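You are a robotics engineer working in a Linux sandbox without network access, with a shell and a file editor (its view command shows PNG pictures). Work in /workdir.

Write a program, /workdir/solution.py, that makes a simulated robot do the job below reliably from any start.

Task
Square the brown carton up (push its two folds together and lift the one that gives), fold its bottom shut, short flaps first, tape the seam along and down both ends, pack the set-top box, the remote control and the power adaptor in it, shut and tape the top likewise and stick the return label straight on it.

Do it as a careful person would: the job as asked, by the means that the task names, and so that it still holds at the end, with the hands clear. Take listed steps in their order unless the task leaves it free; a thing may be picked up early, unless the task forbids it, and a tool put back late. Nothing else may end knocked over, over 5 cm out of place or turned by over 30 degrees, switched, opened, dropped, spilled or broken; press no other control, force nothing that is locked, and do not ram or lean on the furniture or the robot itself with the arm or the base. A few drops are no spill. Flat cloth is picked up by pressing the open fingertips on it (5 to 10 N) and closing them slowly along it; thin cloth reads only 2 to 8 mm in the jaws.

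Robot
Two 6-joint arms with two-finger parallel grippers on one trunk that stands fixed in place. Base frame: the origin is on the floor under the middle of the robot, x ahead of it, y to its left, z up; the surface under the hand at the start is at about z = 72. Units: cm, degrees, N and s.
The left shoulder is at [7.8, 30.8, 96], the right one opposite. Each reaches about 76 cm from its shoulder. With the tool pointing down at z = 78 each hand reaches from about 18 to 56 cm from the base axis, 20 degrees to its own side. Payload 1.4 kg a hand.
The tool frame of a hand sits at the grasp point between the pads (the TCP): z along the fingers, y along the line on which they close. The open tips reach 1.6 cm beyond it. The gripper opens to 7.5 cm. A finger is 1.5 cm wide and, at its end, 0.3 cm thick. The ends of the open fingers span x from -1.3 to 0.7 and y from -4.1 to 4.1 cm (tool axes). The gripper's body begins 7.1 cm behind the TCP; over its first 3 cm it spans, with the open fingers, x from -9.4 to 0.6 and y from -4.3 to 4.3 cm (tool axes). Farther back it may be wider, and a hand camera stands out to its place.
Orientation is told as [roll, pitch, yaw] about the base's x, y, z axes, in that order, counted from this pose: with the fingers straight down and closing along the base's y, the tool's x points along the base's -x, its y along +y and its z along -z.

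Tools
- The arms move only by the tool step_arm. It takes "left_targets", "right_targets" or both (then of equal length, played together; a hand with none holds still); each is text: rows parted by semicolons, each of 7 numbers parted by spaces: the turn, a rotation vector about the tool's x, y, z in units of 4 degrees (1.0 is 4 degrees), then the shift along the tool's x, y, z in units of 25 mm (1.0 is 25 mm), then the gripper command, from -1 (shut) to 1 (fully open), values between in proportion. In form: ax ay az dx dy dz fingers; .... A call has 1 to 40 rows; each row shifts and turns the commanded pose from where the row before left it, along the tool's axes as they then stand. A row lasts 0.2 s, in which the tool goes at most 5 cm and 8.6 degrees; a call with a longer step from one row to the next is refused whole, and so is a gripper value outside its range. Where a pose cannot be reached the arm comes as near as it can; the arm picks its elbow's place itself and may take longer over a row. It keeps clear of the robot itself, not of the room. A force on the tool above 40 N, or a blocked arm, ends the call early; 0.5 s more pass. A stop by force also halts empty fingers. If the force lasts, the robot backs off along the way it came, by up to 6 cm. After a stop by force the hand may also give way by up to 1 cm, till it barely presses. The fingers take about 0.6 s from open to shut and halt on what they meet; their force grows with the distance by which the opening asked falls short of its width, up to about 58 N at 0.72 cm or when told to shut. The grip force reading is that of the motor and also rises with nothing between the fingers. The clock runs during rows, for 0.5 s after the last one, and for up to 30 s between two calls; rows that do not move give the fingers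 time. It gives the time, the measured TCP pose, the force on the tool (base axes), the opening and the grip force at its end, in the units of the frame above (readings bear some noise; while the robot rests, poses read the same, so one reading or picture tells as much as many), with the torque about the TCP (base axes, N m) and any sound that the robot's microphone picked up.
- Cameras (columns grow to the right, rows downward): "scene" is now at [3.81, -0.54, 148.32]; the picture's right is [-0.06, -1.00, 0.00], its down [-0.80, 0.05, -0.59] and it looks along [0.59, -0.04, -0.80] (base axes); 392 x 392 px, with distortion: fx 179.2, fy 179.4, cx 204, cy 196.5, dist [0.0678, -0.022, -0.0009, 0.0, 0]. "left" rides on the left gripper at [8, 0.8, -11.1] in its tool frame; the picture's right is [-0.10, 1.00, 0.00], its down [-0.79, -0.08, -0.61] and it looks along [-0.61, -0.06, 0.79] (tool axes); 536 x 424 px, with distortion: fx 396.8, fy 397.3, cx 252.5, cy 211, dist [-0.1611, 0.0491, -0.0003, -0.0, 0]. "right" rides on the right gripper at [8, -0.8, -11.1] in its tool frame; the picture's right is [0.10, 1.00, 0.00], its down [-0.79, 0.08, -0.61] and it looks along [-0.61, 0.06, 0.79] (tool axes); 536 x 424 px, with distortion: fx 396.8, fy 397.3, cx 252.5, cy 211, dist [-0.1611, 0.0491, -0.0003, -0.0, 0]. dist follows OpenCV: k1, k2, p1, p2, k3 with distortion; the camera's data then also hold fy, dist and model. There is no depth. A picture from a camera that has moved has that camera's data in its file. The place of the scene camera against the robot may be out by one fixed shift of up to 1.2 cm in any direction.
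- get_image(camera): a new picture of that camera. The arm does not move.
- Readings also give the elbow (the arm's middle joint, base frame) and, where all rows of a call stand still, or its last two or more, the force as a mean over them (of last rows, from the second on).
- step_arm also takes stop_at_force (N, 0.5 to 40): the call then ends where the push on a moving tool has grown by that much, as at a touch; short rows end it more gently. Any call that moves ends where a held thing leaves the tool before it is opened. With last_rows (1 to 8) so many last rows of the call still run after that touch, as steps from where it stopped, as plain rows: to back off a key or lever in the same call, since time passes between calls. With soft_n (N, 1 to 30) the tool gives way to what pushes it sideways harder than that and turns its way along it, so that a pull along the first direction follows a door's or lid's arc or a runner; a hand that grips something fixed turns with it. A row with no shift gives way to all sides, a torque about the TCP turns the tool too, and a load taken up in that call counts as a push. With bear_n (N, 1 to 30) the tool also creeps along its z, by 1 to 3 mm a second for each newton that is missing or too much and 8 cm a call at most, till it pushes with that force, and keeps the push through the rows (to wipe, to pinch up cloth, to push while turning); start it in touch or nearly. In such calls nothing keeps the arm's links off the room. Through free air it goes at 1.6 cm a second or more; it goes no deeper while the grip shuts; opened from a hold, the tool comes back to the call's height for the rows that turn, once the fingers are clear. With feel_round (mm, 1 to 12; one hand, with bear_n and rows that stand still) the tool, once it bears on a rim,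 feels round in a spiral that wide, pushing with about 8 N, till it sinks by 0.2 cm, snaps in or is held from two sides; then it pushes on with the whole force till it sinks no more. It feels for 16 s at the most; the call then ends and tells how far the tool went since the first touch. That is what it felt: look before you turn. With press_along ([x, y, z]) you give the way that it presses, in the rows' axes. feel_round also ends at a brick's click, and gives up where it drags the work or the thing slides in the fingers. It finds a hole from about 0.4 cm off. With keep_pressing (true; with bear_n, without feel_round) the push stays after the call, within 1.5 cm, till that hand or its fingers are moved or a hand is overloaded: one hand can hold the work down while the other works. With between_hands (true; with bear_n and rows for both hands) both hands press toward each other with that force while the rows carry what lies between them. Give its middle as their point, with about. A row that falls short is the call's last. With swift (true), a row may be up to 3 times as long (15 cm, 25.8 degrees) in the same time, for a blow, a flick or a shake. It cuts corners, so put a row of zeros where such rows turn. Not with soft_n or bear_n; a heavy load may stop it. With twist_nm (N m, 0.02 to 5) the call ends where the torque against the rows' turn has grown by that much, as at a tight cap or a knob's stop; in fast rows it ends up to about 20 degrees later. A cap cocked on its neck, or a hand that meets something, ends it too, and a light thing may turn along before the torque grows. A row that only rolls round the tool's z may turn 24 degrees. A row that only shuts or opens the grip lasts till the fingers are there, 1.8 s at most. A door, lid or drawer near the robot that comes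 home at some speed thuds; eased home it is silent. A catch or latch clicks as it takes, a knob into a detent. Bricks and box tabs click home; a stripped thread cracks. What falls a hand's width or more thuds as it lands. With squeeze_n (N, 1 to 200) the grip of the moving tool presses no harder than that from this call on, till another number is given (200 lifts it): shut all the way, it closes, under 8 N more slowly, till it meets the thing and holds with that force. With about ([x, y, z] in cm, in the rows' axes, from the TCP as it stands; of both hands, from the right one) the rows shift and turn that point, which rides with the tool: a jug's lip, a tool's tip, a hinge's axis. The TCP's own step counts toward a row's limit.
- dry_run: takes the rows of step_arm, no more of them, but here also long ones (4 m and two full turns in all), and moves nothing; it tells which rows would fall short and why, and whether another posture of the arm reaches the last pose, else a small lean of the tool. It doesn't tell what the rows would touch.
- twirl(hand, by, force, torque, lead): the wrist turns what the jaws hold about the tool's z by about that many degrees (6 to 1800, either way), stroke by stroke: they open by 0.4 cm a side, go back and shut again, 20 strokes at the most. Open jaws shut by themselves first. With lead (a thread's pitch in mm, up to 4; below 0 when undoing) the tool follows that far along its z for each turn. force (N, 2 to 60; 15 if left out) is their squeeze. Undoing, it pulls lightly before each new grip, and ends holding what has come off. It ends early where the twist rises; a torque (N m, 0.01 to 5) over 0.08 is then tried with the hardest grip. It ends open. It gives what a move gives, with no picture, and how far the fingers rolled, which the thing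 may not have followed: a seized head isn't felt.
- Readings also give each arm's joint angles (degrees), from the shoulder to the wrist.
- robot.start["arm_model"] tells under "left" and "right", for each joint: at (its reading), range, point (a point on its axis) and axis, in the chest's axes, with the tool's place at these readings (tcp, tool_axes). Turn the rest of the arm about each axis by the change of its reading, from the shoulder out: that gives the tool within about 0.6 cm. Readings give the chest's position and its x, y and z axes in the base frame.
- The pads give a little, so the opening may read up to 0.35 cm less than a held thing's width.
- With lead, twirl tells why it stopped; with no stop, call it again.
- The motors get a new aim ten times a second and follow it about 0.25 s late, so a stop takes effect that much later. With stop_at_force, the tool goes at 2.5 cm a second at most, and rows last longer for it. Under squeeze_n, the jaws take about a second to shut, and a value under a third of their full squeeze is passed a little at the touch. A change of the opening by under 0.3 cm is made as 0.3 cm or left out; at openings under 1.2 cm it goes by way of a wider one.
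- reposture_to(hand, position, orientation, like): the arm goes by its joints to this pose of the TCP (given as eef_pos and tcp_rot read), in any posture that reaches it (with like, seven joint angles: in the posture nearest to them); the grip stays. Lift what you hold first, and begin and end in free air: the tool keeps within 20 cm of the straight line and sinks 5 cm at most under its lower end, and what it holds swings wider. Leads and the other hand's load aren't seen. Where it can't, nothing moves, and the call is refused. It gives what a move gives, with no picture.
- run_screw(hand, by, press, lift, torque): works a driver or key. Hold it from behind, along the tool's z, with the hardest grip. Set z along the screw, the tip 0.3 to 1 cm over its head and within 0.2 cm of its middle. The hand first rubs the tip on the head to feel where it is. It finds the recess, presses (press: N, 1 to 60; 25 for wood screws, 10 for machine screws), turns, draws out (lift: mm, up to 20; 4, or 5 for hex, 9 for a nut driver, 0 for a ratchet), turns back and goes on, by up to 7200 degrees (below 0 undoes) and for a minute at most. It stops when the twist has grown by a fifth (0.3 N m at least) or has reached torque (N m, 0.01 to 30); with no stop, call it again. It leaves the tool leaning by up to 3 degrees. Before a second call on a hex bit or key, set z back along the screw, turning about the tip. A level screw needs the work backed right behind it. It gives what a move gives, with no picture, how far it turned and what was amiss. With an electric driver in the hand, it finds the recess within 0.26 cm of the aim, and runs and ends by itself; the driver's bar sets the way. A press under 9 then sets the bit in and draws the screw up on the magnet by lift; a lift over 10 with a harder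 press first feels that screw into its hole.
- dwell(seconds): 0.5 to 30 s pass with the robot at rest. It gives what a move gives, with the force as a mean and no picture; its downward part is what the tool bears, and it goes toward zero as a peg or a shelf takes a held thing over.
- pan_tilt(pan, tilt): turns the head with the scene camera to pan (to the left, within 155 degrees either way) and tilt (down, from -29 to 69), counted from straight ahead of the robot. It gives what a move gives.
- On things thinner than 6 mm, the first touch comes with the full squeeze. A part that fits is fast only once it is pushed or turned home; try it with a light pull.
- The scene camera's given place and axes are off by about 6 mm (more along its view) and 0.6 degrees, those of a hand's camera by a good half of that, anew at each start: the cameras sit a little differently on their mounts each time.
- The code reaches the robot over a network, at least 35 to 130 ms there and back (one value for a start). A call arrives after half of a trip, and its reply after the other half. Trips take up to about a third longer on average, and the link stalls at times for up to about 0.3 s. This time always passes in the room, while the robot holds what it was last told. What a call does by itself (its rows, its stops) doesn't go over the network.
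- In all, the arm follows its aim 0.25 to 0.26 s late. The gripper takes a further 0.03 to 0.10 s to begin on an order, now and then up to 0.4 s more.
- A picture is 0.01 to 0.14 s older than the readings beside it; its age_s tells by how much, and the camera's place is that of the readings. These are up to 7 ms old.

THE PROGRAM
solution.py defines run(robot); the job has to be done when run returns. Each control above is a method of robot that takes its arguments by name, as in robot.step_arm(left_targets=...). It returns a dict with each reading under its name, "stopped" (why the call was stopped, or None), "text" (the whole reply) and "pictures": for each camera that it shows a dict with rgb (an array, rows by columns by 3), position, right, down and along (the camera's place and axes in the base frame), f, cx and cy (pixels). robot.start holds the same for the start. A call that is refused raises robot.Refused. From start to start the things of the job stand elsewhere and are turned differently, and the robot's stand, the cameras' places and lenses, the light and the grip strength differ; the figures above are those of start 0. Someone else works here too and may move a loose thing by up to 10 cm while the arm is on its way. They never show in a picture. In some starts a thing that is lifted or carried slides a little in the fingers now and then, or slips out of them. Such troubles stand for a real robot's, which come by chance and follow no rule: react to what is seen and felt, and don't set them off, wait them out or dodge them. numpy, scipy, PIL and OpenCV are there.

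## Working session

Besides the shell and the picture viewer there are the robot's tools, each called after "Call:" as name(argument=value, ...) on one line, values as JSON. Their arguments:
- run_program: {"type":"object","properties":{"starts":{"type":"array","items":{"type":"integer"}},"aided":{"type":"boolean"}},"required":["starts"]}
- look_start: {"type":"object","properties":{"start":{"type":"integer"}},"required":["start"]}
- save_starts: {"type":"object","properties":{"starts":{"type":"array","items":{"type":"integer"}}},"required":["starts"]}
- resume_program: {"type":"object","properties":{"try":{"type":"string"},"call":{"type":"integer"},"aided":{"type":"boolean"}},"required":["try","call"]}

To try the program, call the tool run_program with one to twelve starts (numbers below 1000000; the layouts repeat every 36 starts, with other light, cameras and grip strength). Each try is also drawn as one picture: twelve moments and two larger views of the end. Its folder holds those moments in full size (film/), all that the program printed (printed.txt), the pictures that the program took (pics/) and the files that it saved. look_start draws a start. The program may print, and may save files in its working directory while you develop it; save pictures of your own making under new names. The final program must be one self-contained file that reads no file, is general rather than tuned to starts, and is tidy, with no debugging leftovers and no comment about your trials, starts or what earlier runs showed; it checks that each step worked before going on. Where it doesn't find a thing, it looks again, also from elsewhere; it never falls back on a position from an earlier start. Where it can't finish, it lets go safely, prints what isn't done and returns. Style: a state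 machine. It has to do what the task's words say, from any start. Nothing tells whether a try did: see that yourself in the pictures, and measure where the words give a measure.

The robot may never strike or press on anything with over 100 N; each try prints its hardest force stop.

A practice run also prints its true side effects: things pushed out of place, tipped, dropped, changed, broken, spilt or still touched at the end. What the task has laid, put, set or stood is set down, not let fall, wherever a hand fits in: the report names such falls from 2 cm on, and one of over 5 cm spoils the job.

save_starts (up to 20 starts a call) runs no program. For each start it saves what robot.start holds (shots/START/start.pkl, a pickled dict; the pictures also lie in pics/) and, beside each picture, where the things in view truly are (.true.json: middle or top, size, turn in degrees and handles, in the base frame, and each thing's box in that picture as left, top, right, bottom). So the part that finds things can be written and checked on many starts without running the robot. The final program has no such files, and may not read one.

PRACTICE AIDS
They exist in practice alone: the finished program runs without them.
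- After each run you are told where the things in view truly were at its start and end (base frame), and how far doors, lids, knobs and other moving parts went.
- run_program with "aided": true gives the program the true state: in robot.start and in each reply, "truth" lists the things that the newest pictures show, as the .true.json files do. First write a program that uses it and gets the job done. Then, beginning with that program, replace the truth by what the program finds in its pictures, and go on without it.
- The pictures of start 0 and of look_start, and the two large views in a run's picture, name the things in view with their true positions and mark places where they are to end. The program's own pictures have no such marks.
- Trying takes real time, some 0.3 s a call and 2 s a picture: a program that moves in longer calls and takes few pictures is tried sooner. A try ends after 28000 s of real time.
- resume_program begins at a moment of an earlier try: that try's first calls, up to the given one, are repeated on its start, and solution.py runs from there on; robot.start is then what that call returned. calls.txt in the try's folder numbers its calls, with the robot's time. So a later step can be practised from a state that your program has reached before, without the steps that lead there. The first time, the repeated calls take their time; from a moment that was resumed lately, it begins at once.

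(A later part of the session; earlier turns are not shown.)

```bash
cd /workdir; cat src/core.py src/body.py src/arms.py
```

```text
"""Erects, fills, tapes and labels a carton with two soft arms. Units: cm, degrees, N."""
import collections
import copy
import functools
import itertools
import math

import cv2
import numpy as np
from scipy.optimize import least_squares
from scipy.sparse.csgraph import dijkstra
from scipy.spatial.distance import cdist
from scipy.spatial.transform import Rotation

# ---------------------------------------------------------------- geometry

X, Y, Z = np.eye(3)
DOWN = np.diag([-1.0, 1.0, -1.0])
TABLE = 72.0


class Trouble(Exception):
    """A step did not come out as it should."""


def vec(*values):
    return np.array(values, float)


def norm(v):
    return math.sqrt(np.dot(v, v))


def unit(v):
    return np.asarray(v, float) / (norm(v) + 1e-12)


def level(v, z=0.0):
    return vec(v[0], v[1], z)


def wrap(angle, period=360.0):
    return (angle + period / 2) % period - period / 2


def heading(angle):
    return vec(math.cos(math.radians(angle)), math.sin(math.radians(angle)), 0)


def bearing(v):
    return math.degrees(math.atan2(v[1], v[0]))


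def from_rotvec(v):
    return cv2.Rodrigues(np.radians(v))[0]


def rotvec(R):
    return np.degrees(Rotation.from_matrix(R).as_rotvec())


def turn(axis, angle):
    return from_rotvec(unit(axis) * angle)


def axes(z, x):
    """Tool frame with the fingers along z and the camera's side towards x."""
    z = unit(z)
    x = unit(np.asarray(x, float) - np.dot(x, z) * z)
    return np.column_stack([x, np.cross(z, x), z])


def leaning(out, angle, side=X, side_angle=0.0):
    """The way of fingers that point down, with the wrist leant towards out and towards side."""
    return unit(-Z - math.tan(math.radians(angle)) * out - math.tan(math.radians(side_angle)) * side)


def best_of(options, scores, enough=np.inf):
    """The option whose worst score is highest, and that score; scores(option) yields them one by one."""
    best, top = None, -np.inf
    for option in options:
        worst = np.inf
        for score in scores(option):
            worst = min(worst, score)
            if worst <= top:
                break
        if worst > top:
            best, top = option, worst
            if top >= enough:
                break
    return best, top


class Block:
    """A box in the room: its middle, axes and size."""

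    CORNERS = np.array(list(itertools.product((-0.5, 0.5), repeat=3)))
    FACES = [(0, 1, 3, 2), (4, 5, 7, 6), (0, 1, 5, 4), (2, 3, 7, 6), (0, 2, 6, 4), (1, 3, 7, 5)]

    def __init__(self, centre, size, R=np.eye(3)):
        self.centre, self.size, self.R = np.asarray(centre, float), np.asarray(size, float), R
        self.planes = np.column_stack([R.T, -R.T @ self.centre])

    @classmethod
    def between(cls, low, high):
        return cls(np.add(low, high) / 2, np.subtract(high, low))

    @property
    def yaw(self):
        return bearing(self.R[:, 0])

    def placed(self, origin, R):
        return Block(origin + R @ self.centre, self.size, R @ self.R)

    def faces(self):
        return (self.centre + (self.CORNERS * self.size) @ self.R.T)[self.FACES, :]

    def balls(self, step=2.0):
        """Points on the faces, as balls of no radius."""
        grid = np.array(list(itertools.product(*[np.linspace(-0.5, 0.5, max(2, round(s / step) + 1)) for s in self.size])))
        points = self.centre + (grid[np.abs(grid).max(1) > 0.499] * self.size) @ self.R.T
        return np.c_[points, np.zeros(len(points))]


def gaps(balls, blocks):
    """How far each ball (x, y, z, radius) lies outside each block."""
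    x, y, z = (np.abs(np.array([block.planes for block in blocks]) @ np.vstack([balls[:, :3].T, np.ones(len(balls))]))
               - np.array([block.size for block in blocks])[..., None] / 2).transpose(1, 0, 2)
    inside = np.maximum(np.maximum(x, y), z)
    return np.where(inside < 0, inside, np.sqrt(np.maximum(x, 0) ** 2 + np.maximum(y, 0) ** 2 + np.maximum(z, 0) ** 2)) - balls[:, 3]


def placed(balls, origin, R):
    moved = balls.copy()
    moved[:, :3] = origin + balls[:, :3] @ R.T
    return moved


def clearance(balls, blocks):
    return float(gaps(balls, blocks).min()) if len(blocks) else 99.0


def apart(a, b):
    return float((cdist(a[:, :3], b[:, :3]) - a[:, 3:] - b[:, 3]).min())


# ---------------------------------------------------------------- the arms' build

SIDE = {"left": 1.0, "right": -1.0}
OTHER = {"left": "right", "right": "left"}
LIMITS = np.array([[-148, 173], [-88, 118], [2, 175], [-88, 88], [2, 178], [-118, 118]], float)
SHOULDER = vec(6, -30, 96)
MIRROR = np.diag([1.0, -1.0, 1.0])
TOOL_ZERO = np.array([[1.0, 0, 0], [0, 0, 1], [0, -1, 0]])
UPPER_ARM, FOREARM, WRIST = 26.4, math.hypot(6.0, 24.5), 7.4
FOREARM_BEND = math.degrees(math.atan2(6.0, 24.5))
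TIP = vec(-0.3, 0, 1.6)


def shoulder(hand):
    return SHOULDER * (1, -SIDE[hand], 1)


def solve_arm(hand, p, R):
    """The six joint angles of a pose and their least margin to a limit in degrees (below 0: out of reach)."""
    if hand == "left":
        p, R = MIRROR @ p, MIRROR @ R @ MIRROR
    w = p - 16.63 * R[:, 2] - 4.4 * R[:, 0] - SHOULDER
    swing = math.atan2(w[1], w[0])
    c, s = math.cos(swing), math.sin(swing)
    M = np.array([[c, s, 0], [-s, c, 0], [0, 0, 1]]) @ R @ TOOL_ZERO.T
    pitch = math.atan2(M[0, 1], M[2, 1])
    r, h = math.hypot(w[0], w[1]) - 2.0 - WRIST * math.sin(pitch), w[2] - WRIST * math.cos(pitch)
    d = math.hypot(r, h)
    bend = math.acos(max(-1.0, min(1.0, (d * d - UPPER_ARM ** 2 - FOREARM ** 2) / (2 * UPPER_ARM * FOREARM))))
    lift = math.degrees(math.atan2(r, h) - math.atan2(FOREARM * math.sin(bend), UPPER_ARM + FOREARM * math.cos(bend)))
    elbow = math.degrees(bend) + FOREARM_BEND
    q = vec(math.degrees(swing), lift, elbow, wrap(math.degrees(pitch) - lift - elbow),
            math.degrees(math.acos(max(-1.0, min(1.0, M[1, 1])))), math.degrees(math.atan2(M[1, 0], -M[1, 2])))
    return q, float(min((q - LIMITS[:, 0]).min(), (LIMITS[:, 1] - q).min(), 6.0 * (UPPER_ARM + FOREARM - d)))


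def arm_joints(hand, q):
    """Where the shoulder, the elbow, its outer corner and the two wrist joints lie."""
    swing, a, b, c = np.radians((q[0], q[1], q[1] + q[2], q[1] + q[2] + q[3]))
    r, h = np.cumsum([(2.0, 0.0), (UPPER_ARM * math.sin(a), UPPER_ARM * math.cos(a)), (-6 * math.cos(b), 6 * math.sin(b)),
                      (24.5 * math.sin(b), 24.5 * math.cos(b)), (WRIST * math.sin(c), WRIST * math.cos(c))], 0).T
    return shoulder(hand) + np.column_stack([r * math.cos(swing), -SIDE[hand] * r * math.sin(swing), h])


def arm_pose(hand, q):
    """Pose of the TCP at these joint angles."""
    R = turn(Z, q[0]) @ turn(Y, q[1] + q[2] + q[3]) @ turn(X, q[4]) @ turn(Y, q[5]) @ TOOL_ZERO
    if hand == "left":
        R = MIRROR @ R @ MIRROR
    return arm_joints(hand, q)[-1] + 16.63 * R[:, 2] + 4.4 * R[:, 0], R


def jacobian(hand, q):
    """Shift (cm) and turn (degrees) of the TCP for each degree of each joint."""
    p, R = arm_pose(hand, q)
    moved = [arm_pose(hand, q + 0.01 * e) for e in np.eye(6)]
    return np.array([np.r_[p2 - p, rotvec(R2 @ R.T)] for p2, R2 in moved]).T / 0.01


class Aim:
    """A pose for the TCP, the opening of the jaws, and the push to give at a point of the tool."""

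    def __init__(self, p, R, gap=None, push=(0, 0, 0), at=TIP):
        self.p, self.R, self.gap = np.asarray(p, float), R, gap
        self.push, self.at = np.asarray(push, float), np.asarray(at, float)

    @property
    def tip(self):
        return self.p + self.R @ TIP

    @property
    def point(self):
        return self.p + self.R @ self.at

    def but(self, shift=(0, 0, 0), gap=None, push=None):
        return Aim(self.p + shift, self.R, self.gap if gap is None else gap, self.push if push is None else push, self.at)

    def slack(self, shift=(0, 0, 0), gap=None):
        return self.but(shift, gap, (0, 0, 0))

    def towards(self, other, share):
        R = self.R @ from_rotvec(share * rotvec(self.R.T @ other.R))
        p = (1 - share) * (self.p + self.R @ other.at) + share * other.point - R @ other.at
        return Aim(p, R, other.gap, (1 - share) * self.push + share * other.push, other.at)


def tip_at(point, R, gap=0.0, push=(0, 0, 0)):
    return Aim(np.asarray(point, float) - R @ TIP, R, gap, push)


def margin(hand, aim):
    return solve_arm(hand, aim.p, aim.R)[1]


# ---------------------------------------------------------------- room for the arms

def finger_balls():
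    depth = np.arange(0, 7.4, 1.2)
    back, thick = np.interp(depth, (0, 5.5, 7.3), (-1.2, -4.5, -9)), np.interp(depth, (0, 2, 7), (0.3, 0.7, 3))
    return np.array([(x, y, 1.6 - d, 0) for d, b, t in zip(depth, back, thick)
                     for x in np.linspace(b, 0.7, round((0.7 - b) / 2) + 1) for y in (0, t)])


FINGER = finger_balls()
PALM = Block.between((-9.4, -5, -10), (0.6, 5, -7.1)).balls(3.0)
HAND_BODY = np.r_[PALM, Block.between((6.7, -2, -12.6), (9.5, 2, -9.8)).balls(3.0),
                  np.linspace((-4.4, 0, -13, 3.8), (-4.4, 0, -17, 3.8), 2), np.linspace((0, 0, -16, 0.5), (6, 0, -12.5, 0.5), 4)]
LINK_RADIUS = 4.2
LINK_SHARES = np.r_[np.linspace(*np.eye(5)[:2], 5)[2:], np.linspace(*np.eye(5)[2:4], 6), np.eye(5)[4:]]
LEVERS = np.radians((55, 55, 42, 24, 20, 12))
STAND = Block.between((-30, -50, 0), (16.5, 50, 85.5))
TRUNK = [Block((0, y, 96), (27, 17, 30)) for y in (-30, 30)] + [Block((0, 0, 120), (12, 14, 80))]
TABLE_TOP = Block.between((-200, -200, 0), (200, 200, TABLE))
NOTHING = np.zeros((0, 4))


@functools.lru_cache(64)
def hand_outline(gap, skip):
    finger = FINGER[FINGER[:, 2] <= 1.6 - skip] + (0, gap / 2, 0, 0)
    return np.concatenate([finger, finger * (1, -1, 1, 1), HAND_BODY])


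def hand_balls(aim, skip=0.0, held=NOTHING):
    """Outline of a hand and of what it holds, without the last centimetres of its fingers."""
    return placed(np.concatenate([hand_outline(round(aim.gap or 0.0, 1), skip), held]), aim.p, aim.R)


def link_balls(hand, q):
    return np.column_stack([LINK_SHARES @ arm_joints(hand, q), np.full(len(LINK_SHARES), LINK_RADIUS)])


def arm_balls(hand, aim, held=NOTHING):
    return np.concatenate([hand_balls(aim, held=held), link_balls(hand, solve_arm(hand, aim.p, aim.R)[0])])


def room(hand, aim, blocks, touched=(), held=NOTHING, other=None, ease=5.0):
    """What a pose has to spare: from the joints' limits (ease degrees count as a centimetre), from things,
    from the other arm and, beyond the fingertips, from what they touch."""
    q, reach = solve_arm(hand, aim.p, aim.R)
    spare = min(reach / ease - 0.4, 2.5)
    if spare < -0.4:
        return spare - 3
    own, links = hand_balls(aim, held=held), link_balls(hand, q)
    whole = np.concatenate([own, links])
    spare = min(spare, clearance(own, TRUNK), clearance(whole, [STAND, *blocks]) - 0.3)
    if spare > -1 and len(touched):
        balls = np.concatenate([hand_balls(aim, 2.0), links])
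        scale = 8 / np.minimum(np.abs((balls[:, :3] - aim.tip) @ aim.R[:, 2]) + (balls[:, 3] > 0) * 8 + 0.1, 8)
        spare = min(spare, (gaps(balls, touched) * scale).min())
    if spare > -1 and other is not None:
        spare = min(spare, apart(whole, other) - 1.5)
    return float(spare)


def postures(hand, point, tilts=range(0, 76, 8), rolls=(0, 45, -45, 90, -90)):
    """Tool frames for a hand at a point: every lean of the fingers, with a few rolls about them."""
    back = unit(level(shoulder(hand) - point))
    upright = axes(-Z, back)
    for tilt in tilts:
        for way in np.arange(0, 360, max(12, 500 / (tilt + 1))):
            leaning = turn(turn(Z, way) @ np.cross(Z, back), tilt) @ upright
            for roll in rolls:
                yield leaning @ turn(Z, roll)


def rest_aim(hand):
    """Beside the table, out of the head camera's sight."""
    return Aim(*arm_pose(hand, vec(-48, 8, 98, 72, 90, 0)))


def find_way(hand, start, goal, spare):
    """Joint angles to swing through from one aim to another; spare(aim) tells the room at a pose."""
    ends = [solve_arm(hand, aim.p, aim.R)[0] for aim in (start, goal)]
    tight = [spare(start), spare(goal)]

    def free(q):
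        aim = Aim(*arm_pose(hand, q), start.gap)
        need = min(1.8, *(s - 0.3 + 0.06 * np.abs(q - end) @ LEVERS for s, end in zip(tight, ends)))
        return spare(aim) >= need

    def passable(a, b):
        count = math.ceil(np.abs(a - b) @ LEVERS / 3.5) + 1
        return all(free(a + (b - a) * k / count) for k in sorted(range(1, count), key=lambda k: -(k & -k)))

    if passable(*ends):
        return ends[1:]
    rest = rest_aim(hand)
    seeds = ends + [solve_arm(hand, rest.p, rest.R)[0]]
    for aim, away in itertools.product((start, goal), (5, 11)):
        seeds += [solve_arm(hand, aim.p + away * way, aim.R)[0] for way in (Z, -aim.R[:, 2], unit(Z - aim.R[:, 2]))]
    for q, lift in itertools.product(ends, (5, 30)):
        seeds += [vec(q[0], lift, 85 - lift, 70, *q[4:]), vec(q[0], lift, 85 - lift, 70, 90, q[5] / 2)]
    nodes, known, rng = ends + [q for q in seeds[2:] if free(q)], {}, np.random.default_rng(0)
    for spread in (8, 14, 22, 30):
        guesses = rng.dirichlet(np.full(len(seeds), 0.15), 45) @ seeds + rng.normal(0, spread, (45, 6)) - (0, spread, 0, 0, 0, 0)
        nodes += [q for q in guesses if free(q)]
        cost = cdist(nodes * LEVERS, nodes * LEVERS) + 6
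        for (i, j), good in known.items():
            cost[i, j] = cost[j, i] = cost[i, j] * good
        for _ in range(70):
            before, path = dijkstra(cost, indices=0, return_predecessors=True)[1], [1]
            while path[0] > 0:
                path.insert(0, before[path[0]])
            if path[0] < 0:
                break
            for i, j in zip(path, path[1:]):
                if (i, j) not in known:
                    known[i, j] = passable(nodes[i], nodes[j])
                if not known[i, j]:
                    cost[i, j] = cost[j, i] = 0
                    break
            else:
                return [nodes[i] for i in path[1:]]
    raise Trouble(f"no free way for the {hand} arm")


def arm_parts(hand, aim):
    """The fingers, the palm, the rest of the hand and the links, each a group of balls with a convex outline."""
    balls, n = hand_balls(aim), len(FINGER)
    links = np.r_[[(*shoulder(hand), 5.0)], link_balls(hand, solve_arm(hand, aim.p, aim.R)[0])]
    return np.split(balls, (n, 2 * n, 2 * n + len(PALM))) + [links[k:k + 2] for k in range(len(links) - 1)]


# ---------------------------------------------------------------- moving the arms

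STIFFNESS = vec(78, 78, 78, 10, 10, 10)
FRICTION_LAG = vec(0.25, 0.7, 0.5, 0.45, 0.45, 0.4)
SAFE_LOW, SAFE_HIGH = LIMITS[:, 0] + vec(1, 1, 16, 0.7, 3, 1), LIMITS[:, 1] - vec(1, 1, 1, 0.7, 3, 1)
WIDEST = 7.5


class Load:
    """What a hand holds, in its tool frame: outline, weight and centre of mass."""

    def __init__(self, balls=NOTHING, weight=0.0, middle=TIP):
        self.balls, self.weight, self.middle = balls, weight, middle


class Arms:
    """Moves the soft arms: makes up for the joints' offsets and friction, and bends the command for a wanted push."""

    def __init__(self, robot):
        self.robot, self.reply, self.heard = robot, robot.start, ""
        self.offset = {hand: np.zeros(6) for hand in SIDE}
        self.trim = {hand: np.zeros(6) for hand in SIDE}
        self.load = {hand: Load() for hand in SIDE}
        self.gap = {hand: min(WIDEST, self.opening(hand)) for hand in SIDE}
        self.sent, self.aim, self.lead, self.last_q = {}, {}, {}, {}
        for hand in SIDE:
            self.resync(hand)

    def reading(self, hand):
        R = Rotation.from_euler("xyz", self.reply[hand + "_tcp_rot"], degrees=True).as_matrix() @ DOWN
        return vec(*self.reply[hand + "_eef_pos"]), R

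    def angles(self, hand):
        return solve_arm(hand, *self.reading(hand))[0] + self.offset[hand]

    def now(self, hand):
        return Aim(*arm_pose(hand, self.angles(hand)), self.opening(hand), at=self.aim[hand].at if hand in self.aim else TIP)

    def opening(self, hand):
        return float(self.reply[hand + "_opening"])

    def lag(self, hand):
        """How far a pushing hand has stayed short of its aim."""
        return float((self.aim[hand].point - self.now(hand).point) @ unit(self.aim[hand].push))

    def balls(self, hand):
        return arm_balls(hand, self.now(hand), self.load[hand].balls)

    def resync(self, hand):
        """Takes up the measured pose as the one to go on from."""
        self.sent[hand], self.aim[hand] = self.reading(hand), self.now(hand).but(gap=self.gap[hand])
        self.last_q[hand], self.lead[hand] = self.angles(hand), np.zeros(6)

    def command(self, hand, aim):
        q = np.clip(solve_arm(hand, aim.p, aim.R)[0], SAFE_LOW - 3, SAFE_HIGH + 3)
        self.lead[hand] = np.clip(self.lead[hand] + 2.0 * (q - self.last_q[hand]), -FRICTION_LAG, FRICTION_LAG)
        self.last_q[hand] = q
        bend, load = 0.0, self.load[hand]
        if aim.push.any() or load.weight:
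            torque = np.cross(aim.R @ aim.at, aim.push) + np.cross(aim.R @ load.middle, load.weight * Z)
            wrench = 0.01 * np.r_[np.degrees(aim.push + load.weight * Z), torque]
            bend = np.degrees(jacobian(hand, q).T @ wrench / STIFFNESS)
        return arm_pose(hand, np.clip(q - self.offset[hand] + self.lead[hand] + self.trim[hand] + bend, SAFE_LOW, SAFE_HIGH))

    def play(self, steps, slack=3.0, **options):
        """Runs equally long lists of aims; False if the robot stopped early or ended far short of them."""
        rows = {hand: [] for hand in steps}
        for aims in zip(*steps.values()):
            goal = {hand: self.command(hand, aim) for hand, aim in zip(steps, aims)}
            parts = max(math.ceil(max(norm(p - self.sent[hand][0]) / 4.8, norm(rotvec(self.sent[hand][1].T @ R)) / 8.3, 0.1))
                        for hand, (p, R) in goal.items())
            for hand, aim in zip(steps, aims):
                (p0, R0), (p, R) = self.sent[hand], goal[hand]
                if aim.gap is not None:
                    self.gap[hand] = aim.gap
                spin = rotvec(R0.T @ R) / parts
                for k in range(parts):
                    shift = (R0 @ from_rotvec(spin * k)).T @ (p - p0) / parts
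                    rows[hand].append(" ".join("%.5f" % v for v in (*spin / 4, *shift / 2.5, 2 * self.gap[hand] / WIDEST - 1)))
                self.sent[hand], self.aim[hand] = (p, R), aim.but(gap=self.gap[hand])
        for first in range(0, len(next(iter(rows.values()))), 40):
            targets = {hand + "_targets": "; ".join(r[first:first + 40]) for hand, r in rows.items()}
            self.reply = self.robot.step_arm(**targets, **options)
            self.heard += "".join(line for line in self.reply["text"].splitlines() if "heard" in line)
            if self.reply["stopped"] or "out of reach" in self.reply["text"]:
                for hand in steps:
                    self.resync(hand)
                if self.reply["stopped"] or any(norm(self.aim[hand].p - s[-1].p) > slack for hand, s in steps.items()):
                    return False
                return slack <= 1 or self.play({hand: s[-1:] for hand, s in steps.items()}, 1.0)
        return True

    def move(self, ways, speed=3.0, spin=7.0, hold=0, **options):
        """Straight moves through one or more aims for each hand; speed and spin are those of one row."""
        ways = {hand: way if isinstance(way, list) else [way] for hand, way in ways.items()}
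        steps, before = {hand: [] for hand in ways}, dict(self.aim)
        for aims in zip(*ways.values()):
            count = max(math.ceil(max(norm(aim.p - before[hand].p) / speed, norm(rotvec(before[hand].R.T @ aim.R)) / spin,
                                      norm(aim.push - before[hand].push) / 3.0, 0.1)) for hand, aim in zip(ways, aims))
            for hand, aim in zip(ways, aims):
                steps[hand] += [before[hand].towards(aim, k / count) for k in range(1, count + 1)]
                before[hand] = aim
        return self.play({hand: s + s[-1:] * hold for hand, s in steps.items()}, **options)

    def swing_steps(self, hand, way, goal, speed=4.0):
        """The aims of a move by the joints, with a short halt at each corner."""
        steps, q0 = [], self.last_q[hand]
        for q1 in way:
            poses = [arm_pose(hand, q0 + (q1 - q0) * k / 8) for k in range(9)]
            count = math.ceil(8 / speed * max(max(norm(p1 - p0), norm(rotvec(R0.T @ R1)) / 1.9, 0.01)
                                              for (p0, R0), (p1, R1) in zip(poses, poses[1:])))
            steps += [Aim(*arm_pose(hand, q0 + (q1 - q0) * min(k / count, 1))) for k in range(1, count + 2)]
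            q0 = q1
        return steps[:-1] + [goal]

    def settle(self, *hands, tolerance=0.2, tries=3):
        """Corrects what is left between the aims and the measured poses, in free air."""
        for _ in range(tries):
            off = [hand for hand in hands if norm(self.now(hand).point - self.aim[hand].point) > tolerance]
            if not off:
                return
            for hand in off:
                error = np.clip(self.last_q[hand] - self.angles(hand), -3, 3)
                wanted = np.where(np.abs(error) > 0.12, np.sign(error) * FRICTION_LAG, self.lead[hand])
                turned = np.abs(wanted - self.lead[hand]) > FRICTION_LAG
                self.trim[hand] = np.clip(self.trim[hand] + np.where(turned, 0.6, 0.9) * error, -4, 4)
                self.lead[hand] = np.where(turned, 0.6 * wanted, self.lead[hand])
            self.play({hand: [self.aim[hand]] for hand in off})

    def grip(self, hand, gap, **options):
        return self.play({hand: [self.aim[hand].but(gap=gap)] * 4}, **options)

    def dwell(self, seconds):
        self.reply = self.robot.dwell(seconds=seconds)

    def travel(self, goals, blocks):
        """Swings the hands to their aims, round the blocks and round each other."""
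        stands = {hand: self.balls(hand) for hand in SIDE}
        steps = {}
        for hand, goal in goals.items():
            held, other = self.load[hand].balls, stands[OTHER[hand]]
            start = self.aim[hand].but(gap=self.opening(hand))
            way = find_way(hand, start, goal.but(gap=start.gap), lambda aim: room(hand, aim, blocks, held=held, other=other, ease=1.5))
            steps[hand] = self.swing_steps(hand, way, goal)
            stands[hand] = arm_balls(hand, goal, held)
        longest = max(map(len, steps.values()))
        together = {hand: s + s[-1:] * (longest - len(s)) for hand, s in steps.items()}
        if len(steps) == 2 and all(apart(*(arm_balls(hand, together[hand][k], self.load[hand].balls) for hand in SIDE)) > 5
                                   for k in range(0, longest, 2)):
            arrived = self.play(together)
        else:
            arrived = all(self.play({hand: s}) for hand, s in steps.items())
        if not arrived:
            raise Trouble("an arm was stopped on its way")
```

```bash
cd /workdir; cat src/bench.py src/ways.py src/moves.py
```

```text
# ---------------------------------------------------------------- knowing where things are

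class Moved(Trouble):
    """A thing is no longer where it was when the move was planned."""


class Bench:
    """What is known of the table and the things on it, and the ways to look at them and get to them."""

    def __init__(self, robot):
        self.arms = Arms(robot)
        self.eyes = Eyes(self.arms)
        self.table, self.carton, self.gun, self.feeder = None, FlatCarton(), Gun(), Feeder()
        self.items, self.held, self.reserved = [SetTopBox(), Remote(), Adaptor()], {}, []
        self.label, self.gun_home = None, None

    def things(self):
        """The things that stand on the table."""
        held = [thing for thing, _ in self.held.values()]
        return [thing for thing in (self.carton, self.gun, self.feeder, *self.items) if thing.floor == TABLE and thing not in held]

    def others(self, *but):
        return [self.table.leaflet] + [block for thing in self.things() if thing.known and thing not in but for block in thing.blocks()]

    def obstacles(self, *but):
        if self.table is None:
            return [Block.between((0, -200, 0), (200, 200, TABLE + 10))]
        beside = Block.between((self.table.front + 5, -200, 0), (200, self.table.right - 8, TABLE + 14))
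        return [TABLE_TOP, beside, *self.others(*but)]

    def rest(self, *hands):
        self.arms.travel({hand: rest_aim(hand) for hand in hands or SIDE}, self.obstacles())

    def views(self, *hands):
        return [self.eyes.view(camera) for camera in ("scene", *hands)]

    def cleared(self, view, thing):
        """A view without the other things that could hide a thing or be taken for it."""
        known = [other for other in self.things() if other.known and other is not thing]
        if isinstance(thing, Card):
            known = [other for other in known if other is self.gun or norm(other.at - view.at) < norm(thing.at - view.at)]
        blocks = [block for other in known if other is not self.carton for block in other.blocks()] + [self.table.leaflet] * (thing.name != "carton")
        view = view.without([block.balls(50) for block in blocks], 0.2)
        if isinstance(thing, Item):
            view.open &= self.table.inside(view.spots(TABLE)) > 0.3
        if self.carton in known and isinstance(self.carton, Carton) and thing.floor == TABLE:
            look = self.carton.look(view)
            view.open &= ~(look.cover(self.carton.faces()) & (cv2.morphologyEx(look.likeness, cv2.MORPH_CLOSE, np.ones((7, 7))) > 0.3))
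        return view

    def best_fit(self, guesses, views, within):
        """Of some guesses at a thing, the one that fits the views best within some distance of its place; and how well."""
        spots, found = plan_spots(TABLE), []
        for guess in guesses:
            allowed = (self.table.inside(spots) > -1) & (np.linalg.norm(spots - level(guess.at, TABLE), axis=-1) < within)
            looks = [guess.look(view) for view in views]
            above = [look for look in looks[1:] if look.view.at[2] > guess.height + 14 and look.agreement(guess.faces())[0] > 0.3]
            starts = [guess] * guess.known + [searched(guess, look, allowed) for look in looks[:1] + above]
            for k, start in enumerate(starts):
                if all(start.way_from(before) > 2 for before in starts[:k]):
                    thing = fitted(start, looks)
                    seen, filled = np.array([look.agreement(thing.faces()) for look in looks]).T
                    found.append((sum(look.score(thing.faces()) for look in looks), seen @ filled / max(seen.sum(), 0.5), thing))
        return max(found, key=lambda entry: entry[0])[:0:-1]

    def spot(self, thing, views, guesses=None, within=14.0):
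        """Brings what is known of a thing up to date, if the views show it."""
        views = [self.cleared(view, thing) for view in views]
        found, quality = self.best_fit(guesses or [thing], views, within if thing.known else 200)
        if quality >= 0.5:
            thing.__class__, thing.__dict__ = type(found), dict(vars(found), known=True)
        return quality >= 0.5

    def locate(self, thing, views, guesses=None):
        """Finds a thing in the views, or else anywhere on the table with the arms out of the way, or else from close by."""
        if self.spot(thing, views, guesses, 200 if isinstance(thing, Item) else 14):
            return
        self.rest()
        views = self.views()
        if self.spot(thing, views, guesses, 200):
            return
        for hand in SIDE:
            if hand not in self.held:
                target = level(thing.at, TABLE) if thing.known else vec(self.table.front + 25, self.table.left - 44 + 24 * SIDE[hand], TABLE)
                for aim in self.eyes.lookouts(hand, target, self.obstacles(), 2, (30, 48), (25, 80)):
                    self.arms.travel({hand: aim}, self.obstacles())
                    if self.spot(thing, [self.eyes.view(hand)], guesses, 200):
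                        return
                self.rest(hand)
        raise Trouble(f"the {thing.name} is not to be seen")

    def look_round(self, guesses=None):
        """Finds the carton, and any other thing that is seen to have left its place."""
        views = self.views()
        self.locate(self.carton, views, guesses)
        for thing in self.things()[1:]:
            seen, filled = thing.look(self.cleared(views[0], thing)).agreement(thing.faces())
            if seen > 0.6 and filled < 0.45:
                self.spot(thing, views)
        return views[0]

    def come_to(self, thing, aims, touched=()):
        """Brings the hands to their aims near a thing and looks once more at it."""
        self.arms.travel(aims, self.obstacles(*touched))
        self.look_closely(thing, *aims)

    def check_unmoved(self, thing):
        seen = thing.but()
        if self.spot(seen, self.views()) and seen.way_from(thing) > 2:
            vars(thing).update(vars(seen))
            raise Moved(f"the {thing.name} has been moved")

    def look_closely(self, thing, *hands):
        before = thing.but()
        self.arms.settle(*hands)
        if not self.spot(thing, self.views(*hands)):
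            raise Trouble(f"the {thing.name} is not to be seen")
        if thing.way_from(before) > 3:
            raise Moved(f"the {thing.name} has been moved")


# ---------------------------------------------------------------- the ways of the hands round the carton

class Grasp:
    """A hand's hold on a thing: the TCP's place and the tool's frame, both in the thing's own frame."""

    def __init__(self, hand, point, R):
        self.hand, self.point, self.R = hand, point, R

    def aim(self, thing, gap):
        return Aim(level(thing.at, thing.floor) + thing.R @ self.point, thing.R @ self.R, gap)

    def hover(self, thing, gap):
        return self.aim(thing, gap).but(7 * Z)

    def load(self, thing):
        aim = self.aim(thing, 0)
        return Load(placed(thing.balls(), -aim.R.T @ aim.p, aim.R.T), thing.weight, self.R.T @ (thing.middle - self.point))


def dragging_aim(thing, point, R, up=0.0, push=0.0):
    """A fingertip on the top of a thing, at a point of the thing's own frame."""
    return tip_at(level(thing.at, thing.height + 0.7 * abs(R[2, 0]) + up) + thing.R @ point, R, push=-push * Z)


def squaring_aim(hand, flat, pitch, slide, angle, push=0.0, raised=0.0):
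    """A fingertip at one fold of the flat carton as the other fold rises by an angle.

    The left one stands on the table as a stop. Once the carton is open, both lift it a little and slide it along."""
    along = heading(flat.yaw)
    rise = 15 * heading(angle)
    chord = unit(vec(22, 0, 0) + rise)
    start = flat.at + TABLE * Z + (slide * np.interp(angle, (80, 96), (0, 1)) - 18.5) * along
    lift = np.interp(angle, (70, 80, 96, 112), (0, 1.1, 0.8, 0.3))
    if hand == "left":
        lean, tip = np.interp(angle, (60, 80, 96, 112), (30, 36, 47, 52)), start - 0.3 * along + (0.3 + lift) * Z
        force = push * chord[0] * along + (push * chord[1] if lift else -0.3 * push - 2 * (push > 0)) * Z
    else:
        lean, tip = np.interp(angle, (114, 137), (20, 8)), start + (22.5 + rise[0]) * along + max(rise[1] + lift - 0.4, 0.1) * Z
        force = -push * (chord[0] * along + chord[1] * Z)
    R = turn(Z, flat.yaw + 90) @ turn(X, -lean) @ turn(Y, -pitch) @ DOWN
    return tip_at(tip + raised * Z, R, push=force)


class Stage:
    """The carton on its way to a goal, which may lie a tumble ahead: its yaw, its bulk and where it is held.

    For a tumble it is held by its centre of mass, where it follows the turn of the hands. It comes down on an
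    edge while moving forward, so that the table tips it the rest of the way."""

    TIPPING, SLIDING = ((0, 0.5, 0), (0, 1.0, -1.2), (0, 1.5, -0.6)), (-1.5, 1.0, -1.5, 0.8)
    TURNS, RUN_UPS = (75, 66, 66), (8, 5, 4)
    TUMBLE = ((0, 0, 0), (0.2, 0.6, 0.25), (0.45, 0.9, 0.5), (0.75, 0.9, 0.75), (1, 0.7, 1), (1, 0, 0.5), (1, -0.3, 0))

    def __init__(self, carton, goal, k):
        bulk, point = carton.bulk()[0], self.SLIDING[carton.tumbles] * Z
        step, self.turn, tilt, lift, back = carton.towards(goal, k / 6), 0.0, 0.0, 0.0, 0.0
        if goal.tumbles > carton.tumbles:
            share, lift, back = self.TUMBLE[k] * vec(1, 1, self.RUN_UPS[carton.tumbles])
            step, self.turn, point = carton.towards(goal, share), share * self.TURNS[carton.tumbles], self.TIPPING[carton.tumbles]
            tilt = np.interp(k, (4, 5, 6), (self.turn, 0.65 * self.turn + 31.5, 90))
        R, middle = step.R @ turn(X, tilt), bulk.centre - carton.height * Z
        centre = level(step.at - back * step.away, TABLE + np.abs(R[2]) @ bulk.size / 2 - R[2] @ middle + lift)
        self.yaw, self.bulk, self.point = step.yaw, Block(middle, bulk.size).placed(centre, R), centre + R @ point


def stages(carton, goal):
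    return [Stage(carton, goal, k) for k in range(len(Stage.TUMBLE))]


def clamp_aim(hand, R, stage, off=0.0, push=0.0):
    """The end of a finger's back on an end wall. R is told in the carton's frame."""
    out = SIDE[hand] * heading(stage.yaw)
    R = turn(Z, stage.yaw) @ turn(X, stage.turn) @ R
    return tip_at(stage.point + (Carton.LENGTH / 2 + 0.15 + off) * out, R, push=-push * out)


def flap_aim(carton, k, R, angle, off=0.0, push=0.0):
    """A fingertip on the outer face of a flap, near its free edge."""
    hinge, out, length = carton.hinge(k)
    cos, sin, _ = heading(angle)
    normal = cos * out + sin * Z
    thickness = 0.25 + 0.8 * abs(R[:, 0] @ normal) + 0.3 * abs(R[:, 1] @ normal)
    reach = length - np.interp(angle, (15, 40, 90, 120), (1.7, 1.2, 1.7, 1.4))
    point = hinge + reach * (cos * Z - sin * out) + (off + thickness) * normal
    return tip_at(point - 1.3 * (k < 2) * carton.away, R, push=-push * normal)


SHORT_FLAPS, LONG_FLAPS = {"left": 1, "right": 0}, {"left": 3, "right": 2}
SHORT_FOLD = ((6, 3), (14, 5), (24, 6), (36, 6), (50, 6), (70, 6), (90, 6), (110, 6), (128, 6), (140, 6), (148, 6))
LONG_FOLD = ((6, 4), (14, 7), (24, 8), (36, 8), (50, 8), (65, 8), (80, 8), (90, 9))


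def flap_block(carton, k, angle, inward):
    """A flap, made thicker on its inner or its outer side."""
    hinge, out, length = carton.hinge(k)
    cos, sin, _ = heading(angle)
    R = np.column_stack([cos * out + sin * Z, np.cross(Z, out), cos * Z - sin * out])
    return Block(hinge + R @ (-1 if inward else 0.7, 0, length / 2), (2, carton.WIDTH if k < 2 else carton.LENGTH, length), R)


TAIL = 0.3
TAPE_UP = ((-15, TAIL, -10, 0, 0), (-12.6, TAIL, -10, 1, 0), (-12.4, TAIL, -10, 4.5, 0), (-12.4, 4.8, -10, 4, 0), (-12, 6.4, -10, 1, 0))
TAPE_ON = ((-11, 6.7, -8, 0, 0), (-10.3, 6.3, -8, 0, 2), (-10, 6.3, -8, 0, 5), (1, 6.3, 0, 0, 6))
TAPE_DOWN = ((7, 6.3, 10, 0, 6), (10.8, 6.3, 22, 0, 5), (11.4, 6.4, 28, 0, 0), (13.2, 6, 38, 0, 0), (13.4, 3.3, 46, 0, 0),
             (12.4, 3.3, 47, -3, 0), (12.4, 3, 47, -4.5, 1))
TAPE_OFF = ((13.5, 0.5, 32, 0, 0), (15.5, 1, 34, 0, 0), (15.5, 9, 30, 0, 0))


def roller_aim(carton, along, up, lean, forward=0.0, down=0.0):
    """The hand that has the gun's roller at a point from the carton's middle, the handle leant along the seam."""
    cos, sin, _ = heading(lean)
    gun = np.column_stack([-cos * Z - sin * carton.along, sin * Z - cos * carton.along, -carton.away])
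    grip, R = gun @ (Gun.HANDLE - Gun.ROLLER), gun @ Gun.TAPING
    return Aim(carton.centre + along * carton.along + up * Z + grip, R, 0.0, forward * carton.along - down * Z, -R.T @ grip)


def straddle_aim(carton, R, up, push=0.0):
    """Open fingers on both long flaps, by the end of the seam."""
    return tip_at(carton.rim + 8.5 * carton.along + up * Z, R, np.interp(up, (0.7, 3.7), (4.5, 5.5)), -push * Z)


def steady_aim(carton, R, up, push=0.0):
    """A fingertip on the far flap, out of the gun's way."""
    return tip_at(carton.rim + 6 * carton.along + 5.8 * carton.away + (0.4 + up) * Z, R, push=-push * Z)


def pinch_frame(side, slant, pitch):
    """One finger above a label and one below, in the label's frame."""
    return turn(Y, pitch) @ turn(Z, slant) @ axes(X, side * Y)


def peeling_aim(feeder, R, back, gap=0.0):
    way = unit(R[:, 2] * (1, 0, 1))
    return tip_at(feeder.point(Label.PINCH - 0.6 * abs(R[0, 0]) * X - back * way), feeder.R @ R, gap)


def label_place(carton, across):
    """Where the label goes: lengthwise on the middle of a long flap."""
    return Label(carton.at + across * carton.away, carton.yaw + 180).but(floor=carton.rim[2], height=carton.rim[2], known=True)


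def laying_aim(label, R, up, gap=0.0, back=0.0):
    """The fingers that hold the label's one end so high over its place, while its other end stays put."""
    free = 5 - Label.PINCH[0]
    return tip_at(label.point((5 - math.sqrt(free ** 2 - min(up, 4.2) ** 2) - back) * X + up * Z), label.R @ R, gap)


def dab_aim(label, R, along, across=0.0, up=0.0, push=0.0):
    return tip_at(label.point(vec(along, across, up + 0.7 * abs(R[2, 0]))), R, push=-push * Z)


def dabs(label, R, rows, columns):
    """The aims of a fingertip that presses on each spot of a grid in turn."""
    return [dab_aim(label, R, along, across, up, push) for along in rows for across in columns
            for up, push in ((1.2, 0), (0, 0), (0, 6), (0, 6), (0, 0), (1.2, 0))]


def packed(item, carton, along, across, floor, flip):
    return item.but(at=carton.at + along * carton.along + across * carton.away, yaw=carton.yaw + flip, floor=floor)


def packing_way(grasp, place, carton, lean, gap=0.0):
    """The hand's way down the middle of the open carton and then aside to an item's place, leant off the far flap."""
    last = grasp.aim(place, gap)
    last = tip_at(last.tip + math.sin(math.radians(lean)) * place.width / 2 * Z, turn(carton.along, -lean) @ last.R, gap)
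    across = (place.at - carton.at) @ carton.away
    top = carton.rim[2] + carton.LONG_FLAP + 1.5 - place.floor
    middle = -(across - 0.2 * lean) * carton.away
    return [last.but(middle + top * Z), last.but(middle + 6 * Z), last.but(4 * Z), last]


def carton_walls(carton):
    """The four walls of the upright carton, each with its open flap."""
    blocks = []
    for k in range(4):
        hinge, out, length = carton.hinge(k)
        size = (0.3, carton.WIDTH if k < 2 else carton.LENGTH, length + carton.DEPTH)
        blocks.append(Block(hinge + (length - carton.DEPTH) / 2 * Z + 0.9 * (k > 1) * out, size, turn(Z, bearing(out))))
    return blocks


# ---------------------------------------------------------------- handling things

class Handler(Planner):
    """The moves that the steps are made of."""

    def go(self, ways, **options):
        if not self.arms.move(ways, **options):
            raise Trouble("an arm was stopped")

    def through(self, stops, **options):
        """Moves through a list of stops, each with an aim for the same hands."""
        self.go({hand: [stop[hand] for stop in stops] for hand in stops[0]}, **options)

    def holding(self, hand):
        return hand in self.held and abs(self.arms.opening(hand) - self.held[hand][0].width) < 0.8

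    def pick(self, thing, grasp):
        arms, hand, gap = self.arms, grasp.hand, min(WIDEST, thing.width + 3)
        self.rest(OTHER[hand])
        self.come_to(thing, {hand: grasp.hover(thing, gap)})
        self.go({hand: grasp.aim(thing, gap).but(3.5 * Z)}, speed=2)
        self.look_closely(thing, hand)
        self.go({hand: grasp.aim(thing, gap).but(3.2 * Z)})
        self.go({hand: grasp.aim(thing, gap)}, speed=1)
        arms.settle(hand, tries=1)
        arms.grip(hand, 0)
        self.held[hand] = (thing, grasp)
        if not self.holding(hand):
            raise Trouble(f"the {thing.name} was missed")
        arms.load[hand] = grasp.load(thing)
        self.go({hand: grasp.hover(thing, 0)}, speed=1.5)
        self.check_hold(hand)

    def check_hold(self, hand):
        if not self.holding(hand):
            raise Trouble(f"the {self.held[hand][0].name} has slipped out")

    def release(self, hand, place, gap):
        """Opens the hand on a thing that has come to stand at a place."""
        thing, _ = self.held.pop(hand)
        vars(thing).update(vars(place))
        self.arms.load[hand] = Load()
        self.arms.grip(hand, gap)

    def put(self, hand, place):
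        arms, (thing, grasp) = self.arms, self.held[hand]
        arms.travel({hand: grasp.hover(place, 0)}, self.obstacles())
        self.check_hold(hand)
        self.go({hand: grasp.aim(place, 0).but(2 * Z)}, speed=2)
        arms.settle(hand)
        self.go({hand: grasp.aim(place, 0).but(-0.3 * Z)}, speed=0.6)
        self.release(hand, place, min(WIDEST, thing.width + 3))
        self.go({hand: grasp.hover(place, None)}, speed=2)

    def direct_grasp(self, thing, wanted):
        grasp, spare = best_of(wanted, lambda grasp: [self.grasp_room(grasp, thing, thing)], 1.0)
        return grasp if spare > 0.15 else None

    def relay(self, thing, wanted, ideal):
        """Sets a thing where one of the wanted grasps can take it, or draws it nearer if no hand can pinch it."""
        plan = self.plan_relay(thing, wanted, ideal)
        if plan is not None:
            self.pick(thing, plan[0])
            self.put(plan[0].hand, plan[1])
        elif isinstance(thing, Item):
            self.draw_near(thing)
        else:
            raise Trouble(f"the {thing.name} is out of reach")

    def take(self, thing, wanted, ideal):
        """Takes a thing with one of the wanted grasps, after moving it to where that can be done; tells the hand."""
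        for _ in range(4):
            grasp = self.direct_grasp(thing, wanted)
            if grasp is not None:
                self.pick(thing, grasp)
                return grasp.hand
            self.relay(thing, wanted, ideal)
        raise Trouble(f"the {thing.name} cannot be taken")

    def drag(self, thing, goal, points, push):
        """Slides a thing over the table under the fingertips."""
        frames, spare = self.plan_drag(thing, goal, points)
        if spare < -0.3:
            raise Trouble(f"the {thing.name} is out of reach")

        def stop(share, up=0.0, push=0.0):
            return {hand: dragging_aim(thing.towards(goal, share), points[hand], frames[hand], up, push) for hand in points}

        self.come_to(thing, stop(0, 5))
        self.through([stop(0, 1), stop(0, 0, push)], speed=1, hold=1)
        self.through([stop(share, 0, push) for share in np.linspace(0.2, 1, 5)], speed=1, hold=2)
        self.through([stop(1), stop(1, 5)], speed=1.5)
        vars(thing).update(at=goal.at, yaw=goal.yaw)

    def draw_near(self, item):
        """Drags an item to the nearest place where a hand can pinch it."""
        grasps = [Grasp(hand, point, R) for point, R in item.holds() for hand in SIDE if abs(R[2, 1]) < 0.05]

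        def spares(option):
            place, hand = option
            yield 0.5 + min(self.space(item, item.towards(place, share)) + 2 * (share < 0.3) for share in np.linspace(0.1, 1, 10))
            yield max(self.grasp_room(grasp, item, place) for grasp in grasps)
            yield self.plan_drag(item, place, {hand: 0 * X})[1]

        places = self.places(item, np.arange(26, 66, 3), np.arange(-60, 28, 3), [item.yaw], lambda place: norm(place.at - item.at), 2)
        (place, hand), _ = best_of(((place, hand) for place in places if norm(place.at - item.at) > 3 for hand in SIDE), spares, 1.0)
        self.rest(OTHER[hand])
        self.drag(item, place, {hand: 0.5 * item.R.T @ unit(item.at - place.at)}, 4)
        self.locate(item, self.views(hand))

    def lead(self, goal):
        """Holds the carton between the fingertips by its end walls and leads it to a goal."""
        arms, carton = self.arms, self.carton
        frames, spare = self.plan_clamp(carton, goal)
        if spare < -0.8:
            raise Trouble("the carton is out of reach")

        def stop(stage, off=0.0, push=0.0, up=0.0):
            return {hand: clamp_aim(hand, frames[hand], stage, off, push).but(up * Z) for hand in SIDE}

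        self.come_to(carton, stop(Stage(carton, goal, 0), 3.2, up=2))
        way, push = stages(carton, goal), 6 if carton.taped else 4
        self.go(stop(way[0], 2), speed=2)
        arms.settle(*SIDE)
        self.through([stop(way[0]), stop(way[0], push=push)], speed=0.7, hold=2)
        if abs(norm(arms.now("left").tip - arms.now("right").tip) - Carton.LENGTH) > 1.6:
            raise Trouble("the carton is not between the fingers")
        self.through([stop(stage, push=push) for stage in way[1:]], speed=1.5, spin=4, hold=2)
        self.through([stop(way[-1]), stop(way[-1], 2.5), stop(way[-1], 3.2, up=2)], speed=1.5)
        vars(carton).update(at=goal.at, yaw=goal.yaw)
        self.rest()

    def make_ready(self, yaws, spare):
        """Slides the carton to a place where the next step has room, unless it stands at one."""
        now = spare(self.carton)
        if now < 0.4:
            goal, then = self.plan_station(self.carton, yaws, spare)
            if then > now + 0.2:
                self.lead(goal)
                self.look_round()

    def fold(self, flaps, way, rests):
        """Bends two flaps in from outside and holds them till the creases have set."""
        carton = self.carton
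        frames, spare = self.plan_folding(carton, flaps)
        if spare < -1:
            raise Trouble("the flaps are out of reach")

        def stop(angle, off=0.0, push=0.0, up=0.0):
            return {hand: flap_aim(carton, k, frames[hand], angle, off, push and push + extra[hand]).but(up * Z) for hand, k in flaps.items()}

        extra = dict.fromkeys(SIDE, 0.0)
        self.come_to(carton, stop(0, 2.5, up=3))
        self.go(stop(0, 1.8), speed=2)
        self.arms.settle(*SIDE)
        self.go(stop(0), speed=1)
        for angle, push in way:
            self.go(stop(angle, push=push), speed=1)
            extra = {hand: float(np.clip(extra[hand] + 2.5 * self.arms.lag(hand), 0, 5)) for hand in SIDE}
        self.arms.dwell(20)
        reached = all(self.arms.lag(hand) < 1.5 for hand in SIDE)
        self.through([stop(angle - 4) for angle, _ in way[:5:-1]] + [stop(75, up=4), stop(0, 2.5, up=3)], speed=1.5)
        if not reached:
            raise Trouble("a flap has not gone down")
        carton.flaps = carton.flaps.copy()
        carton.flaps[list(flaps.values())] = rests
        self.rest()

    def let_go(self):
        """Backs both hands off, sets down what they hold and brings them to rest."""
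        arms = self.arms
        for hand in SIDE:
            arms.resync(hand)
            if hand in self.held and not self.holding(hand):
                del self.held[hand]
                arms.load[hand] = Load()
                arms.grip(hand, WIDEST)
            aim = arms.aim[hand]
            ways = [aim.but(7 * unit(Z - share * aim.R[:, 2])) for share in (1, 0, 5)] + [aim.but(3 * Z), aim]
            arms.move({hand: best_of(ways, lambda way: [room(hand, way, self.obstacles())], 1.0)[0]}, speed=1.5)
        for hand in list(self.held):
            self.put(hand, self.held[hand][0])
        self.rest()
```

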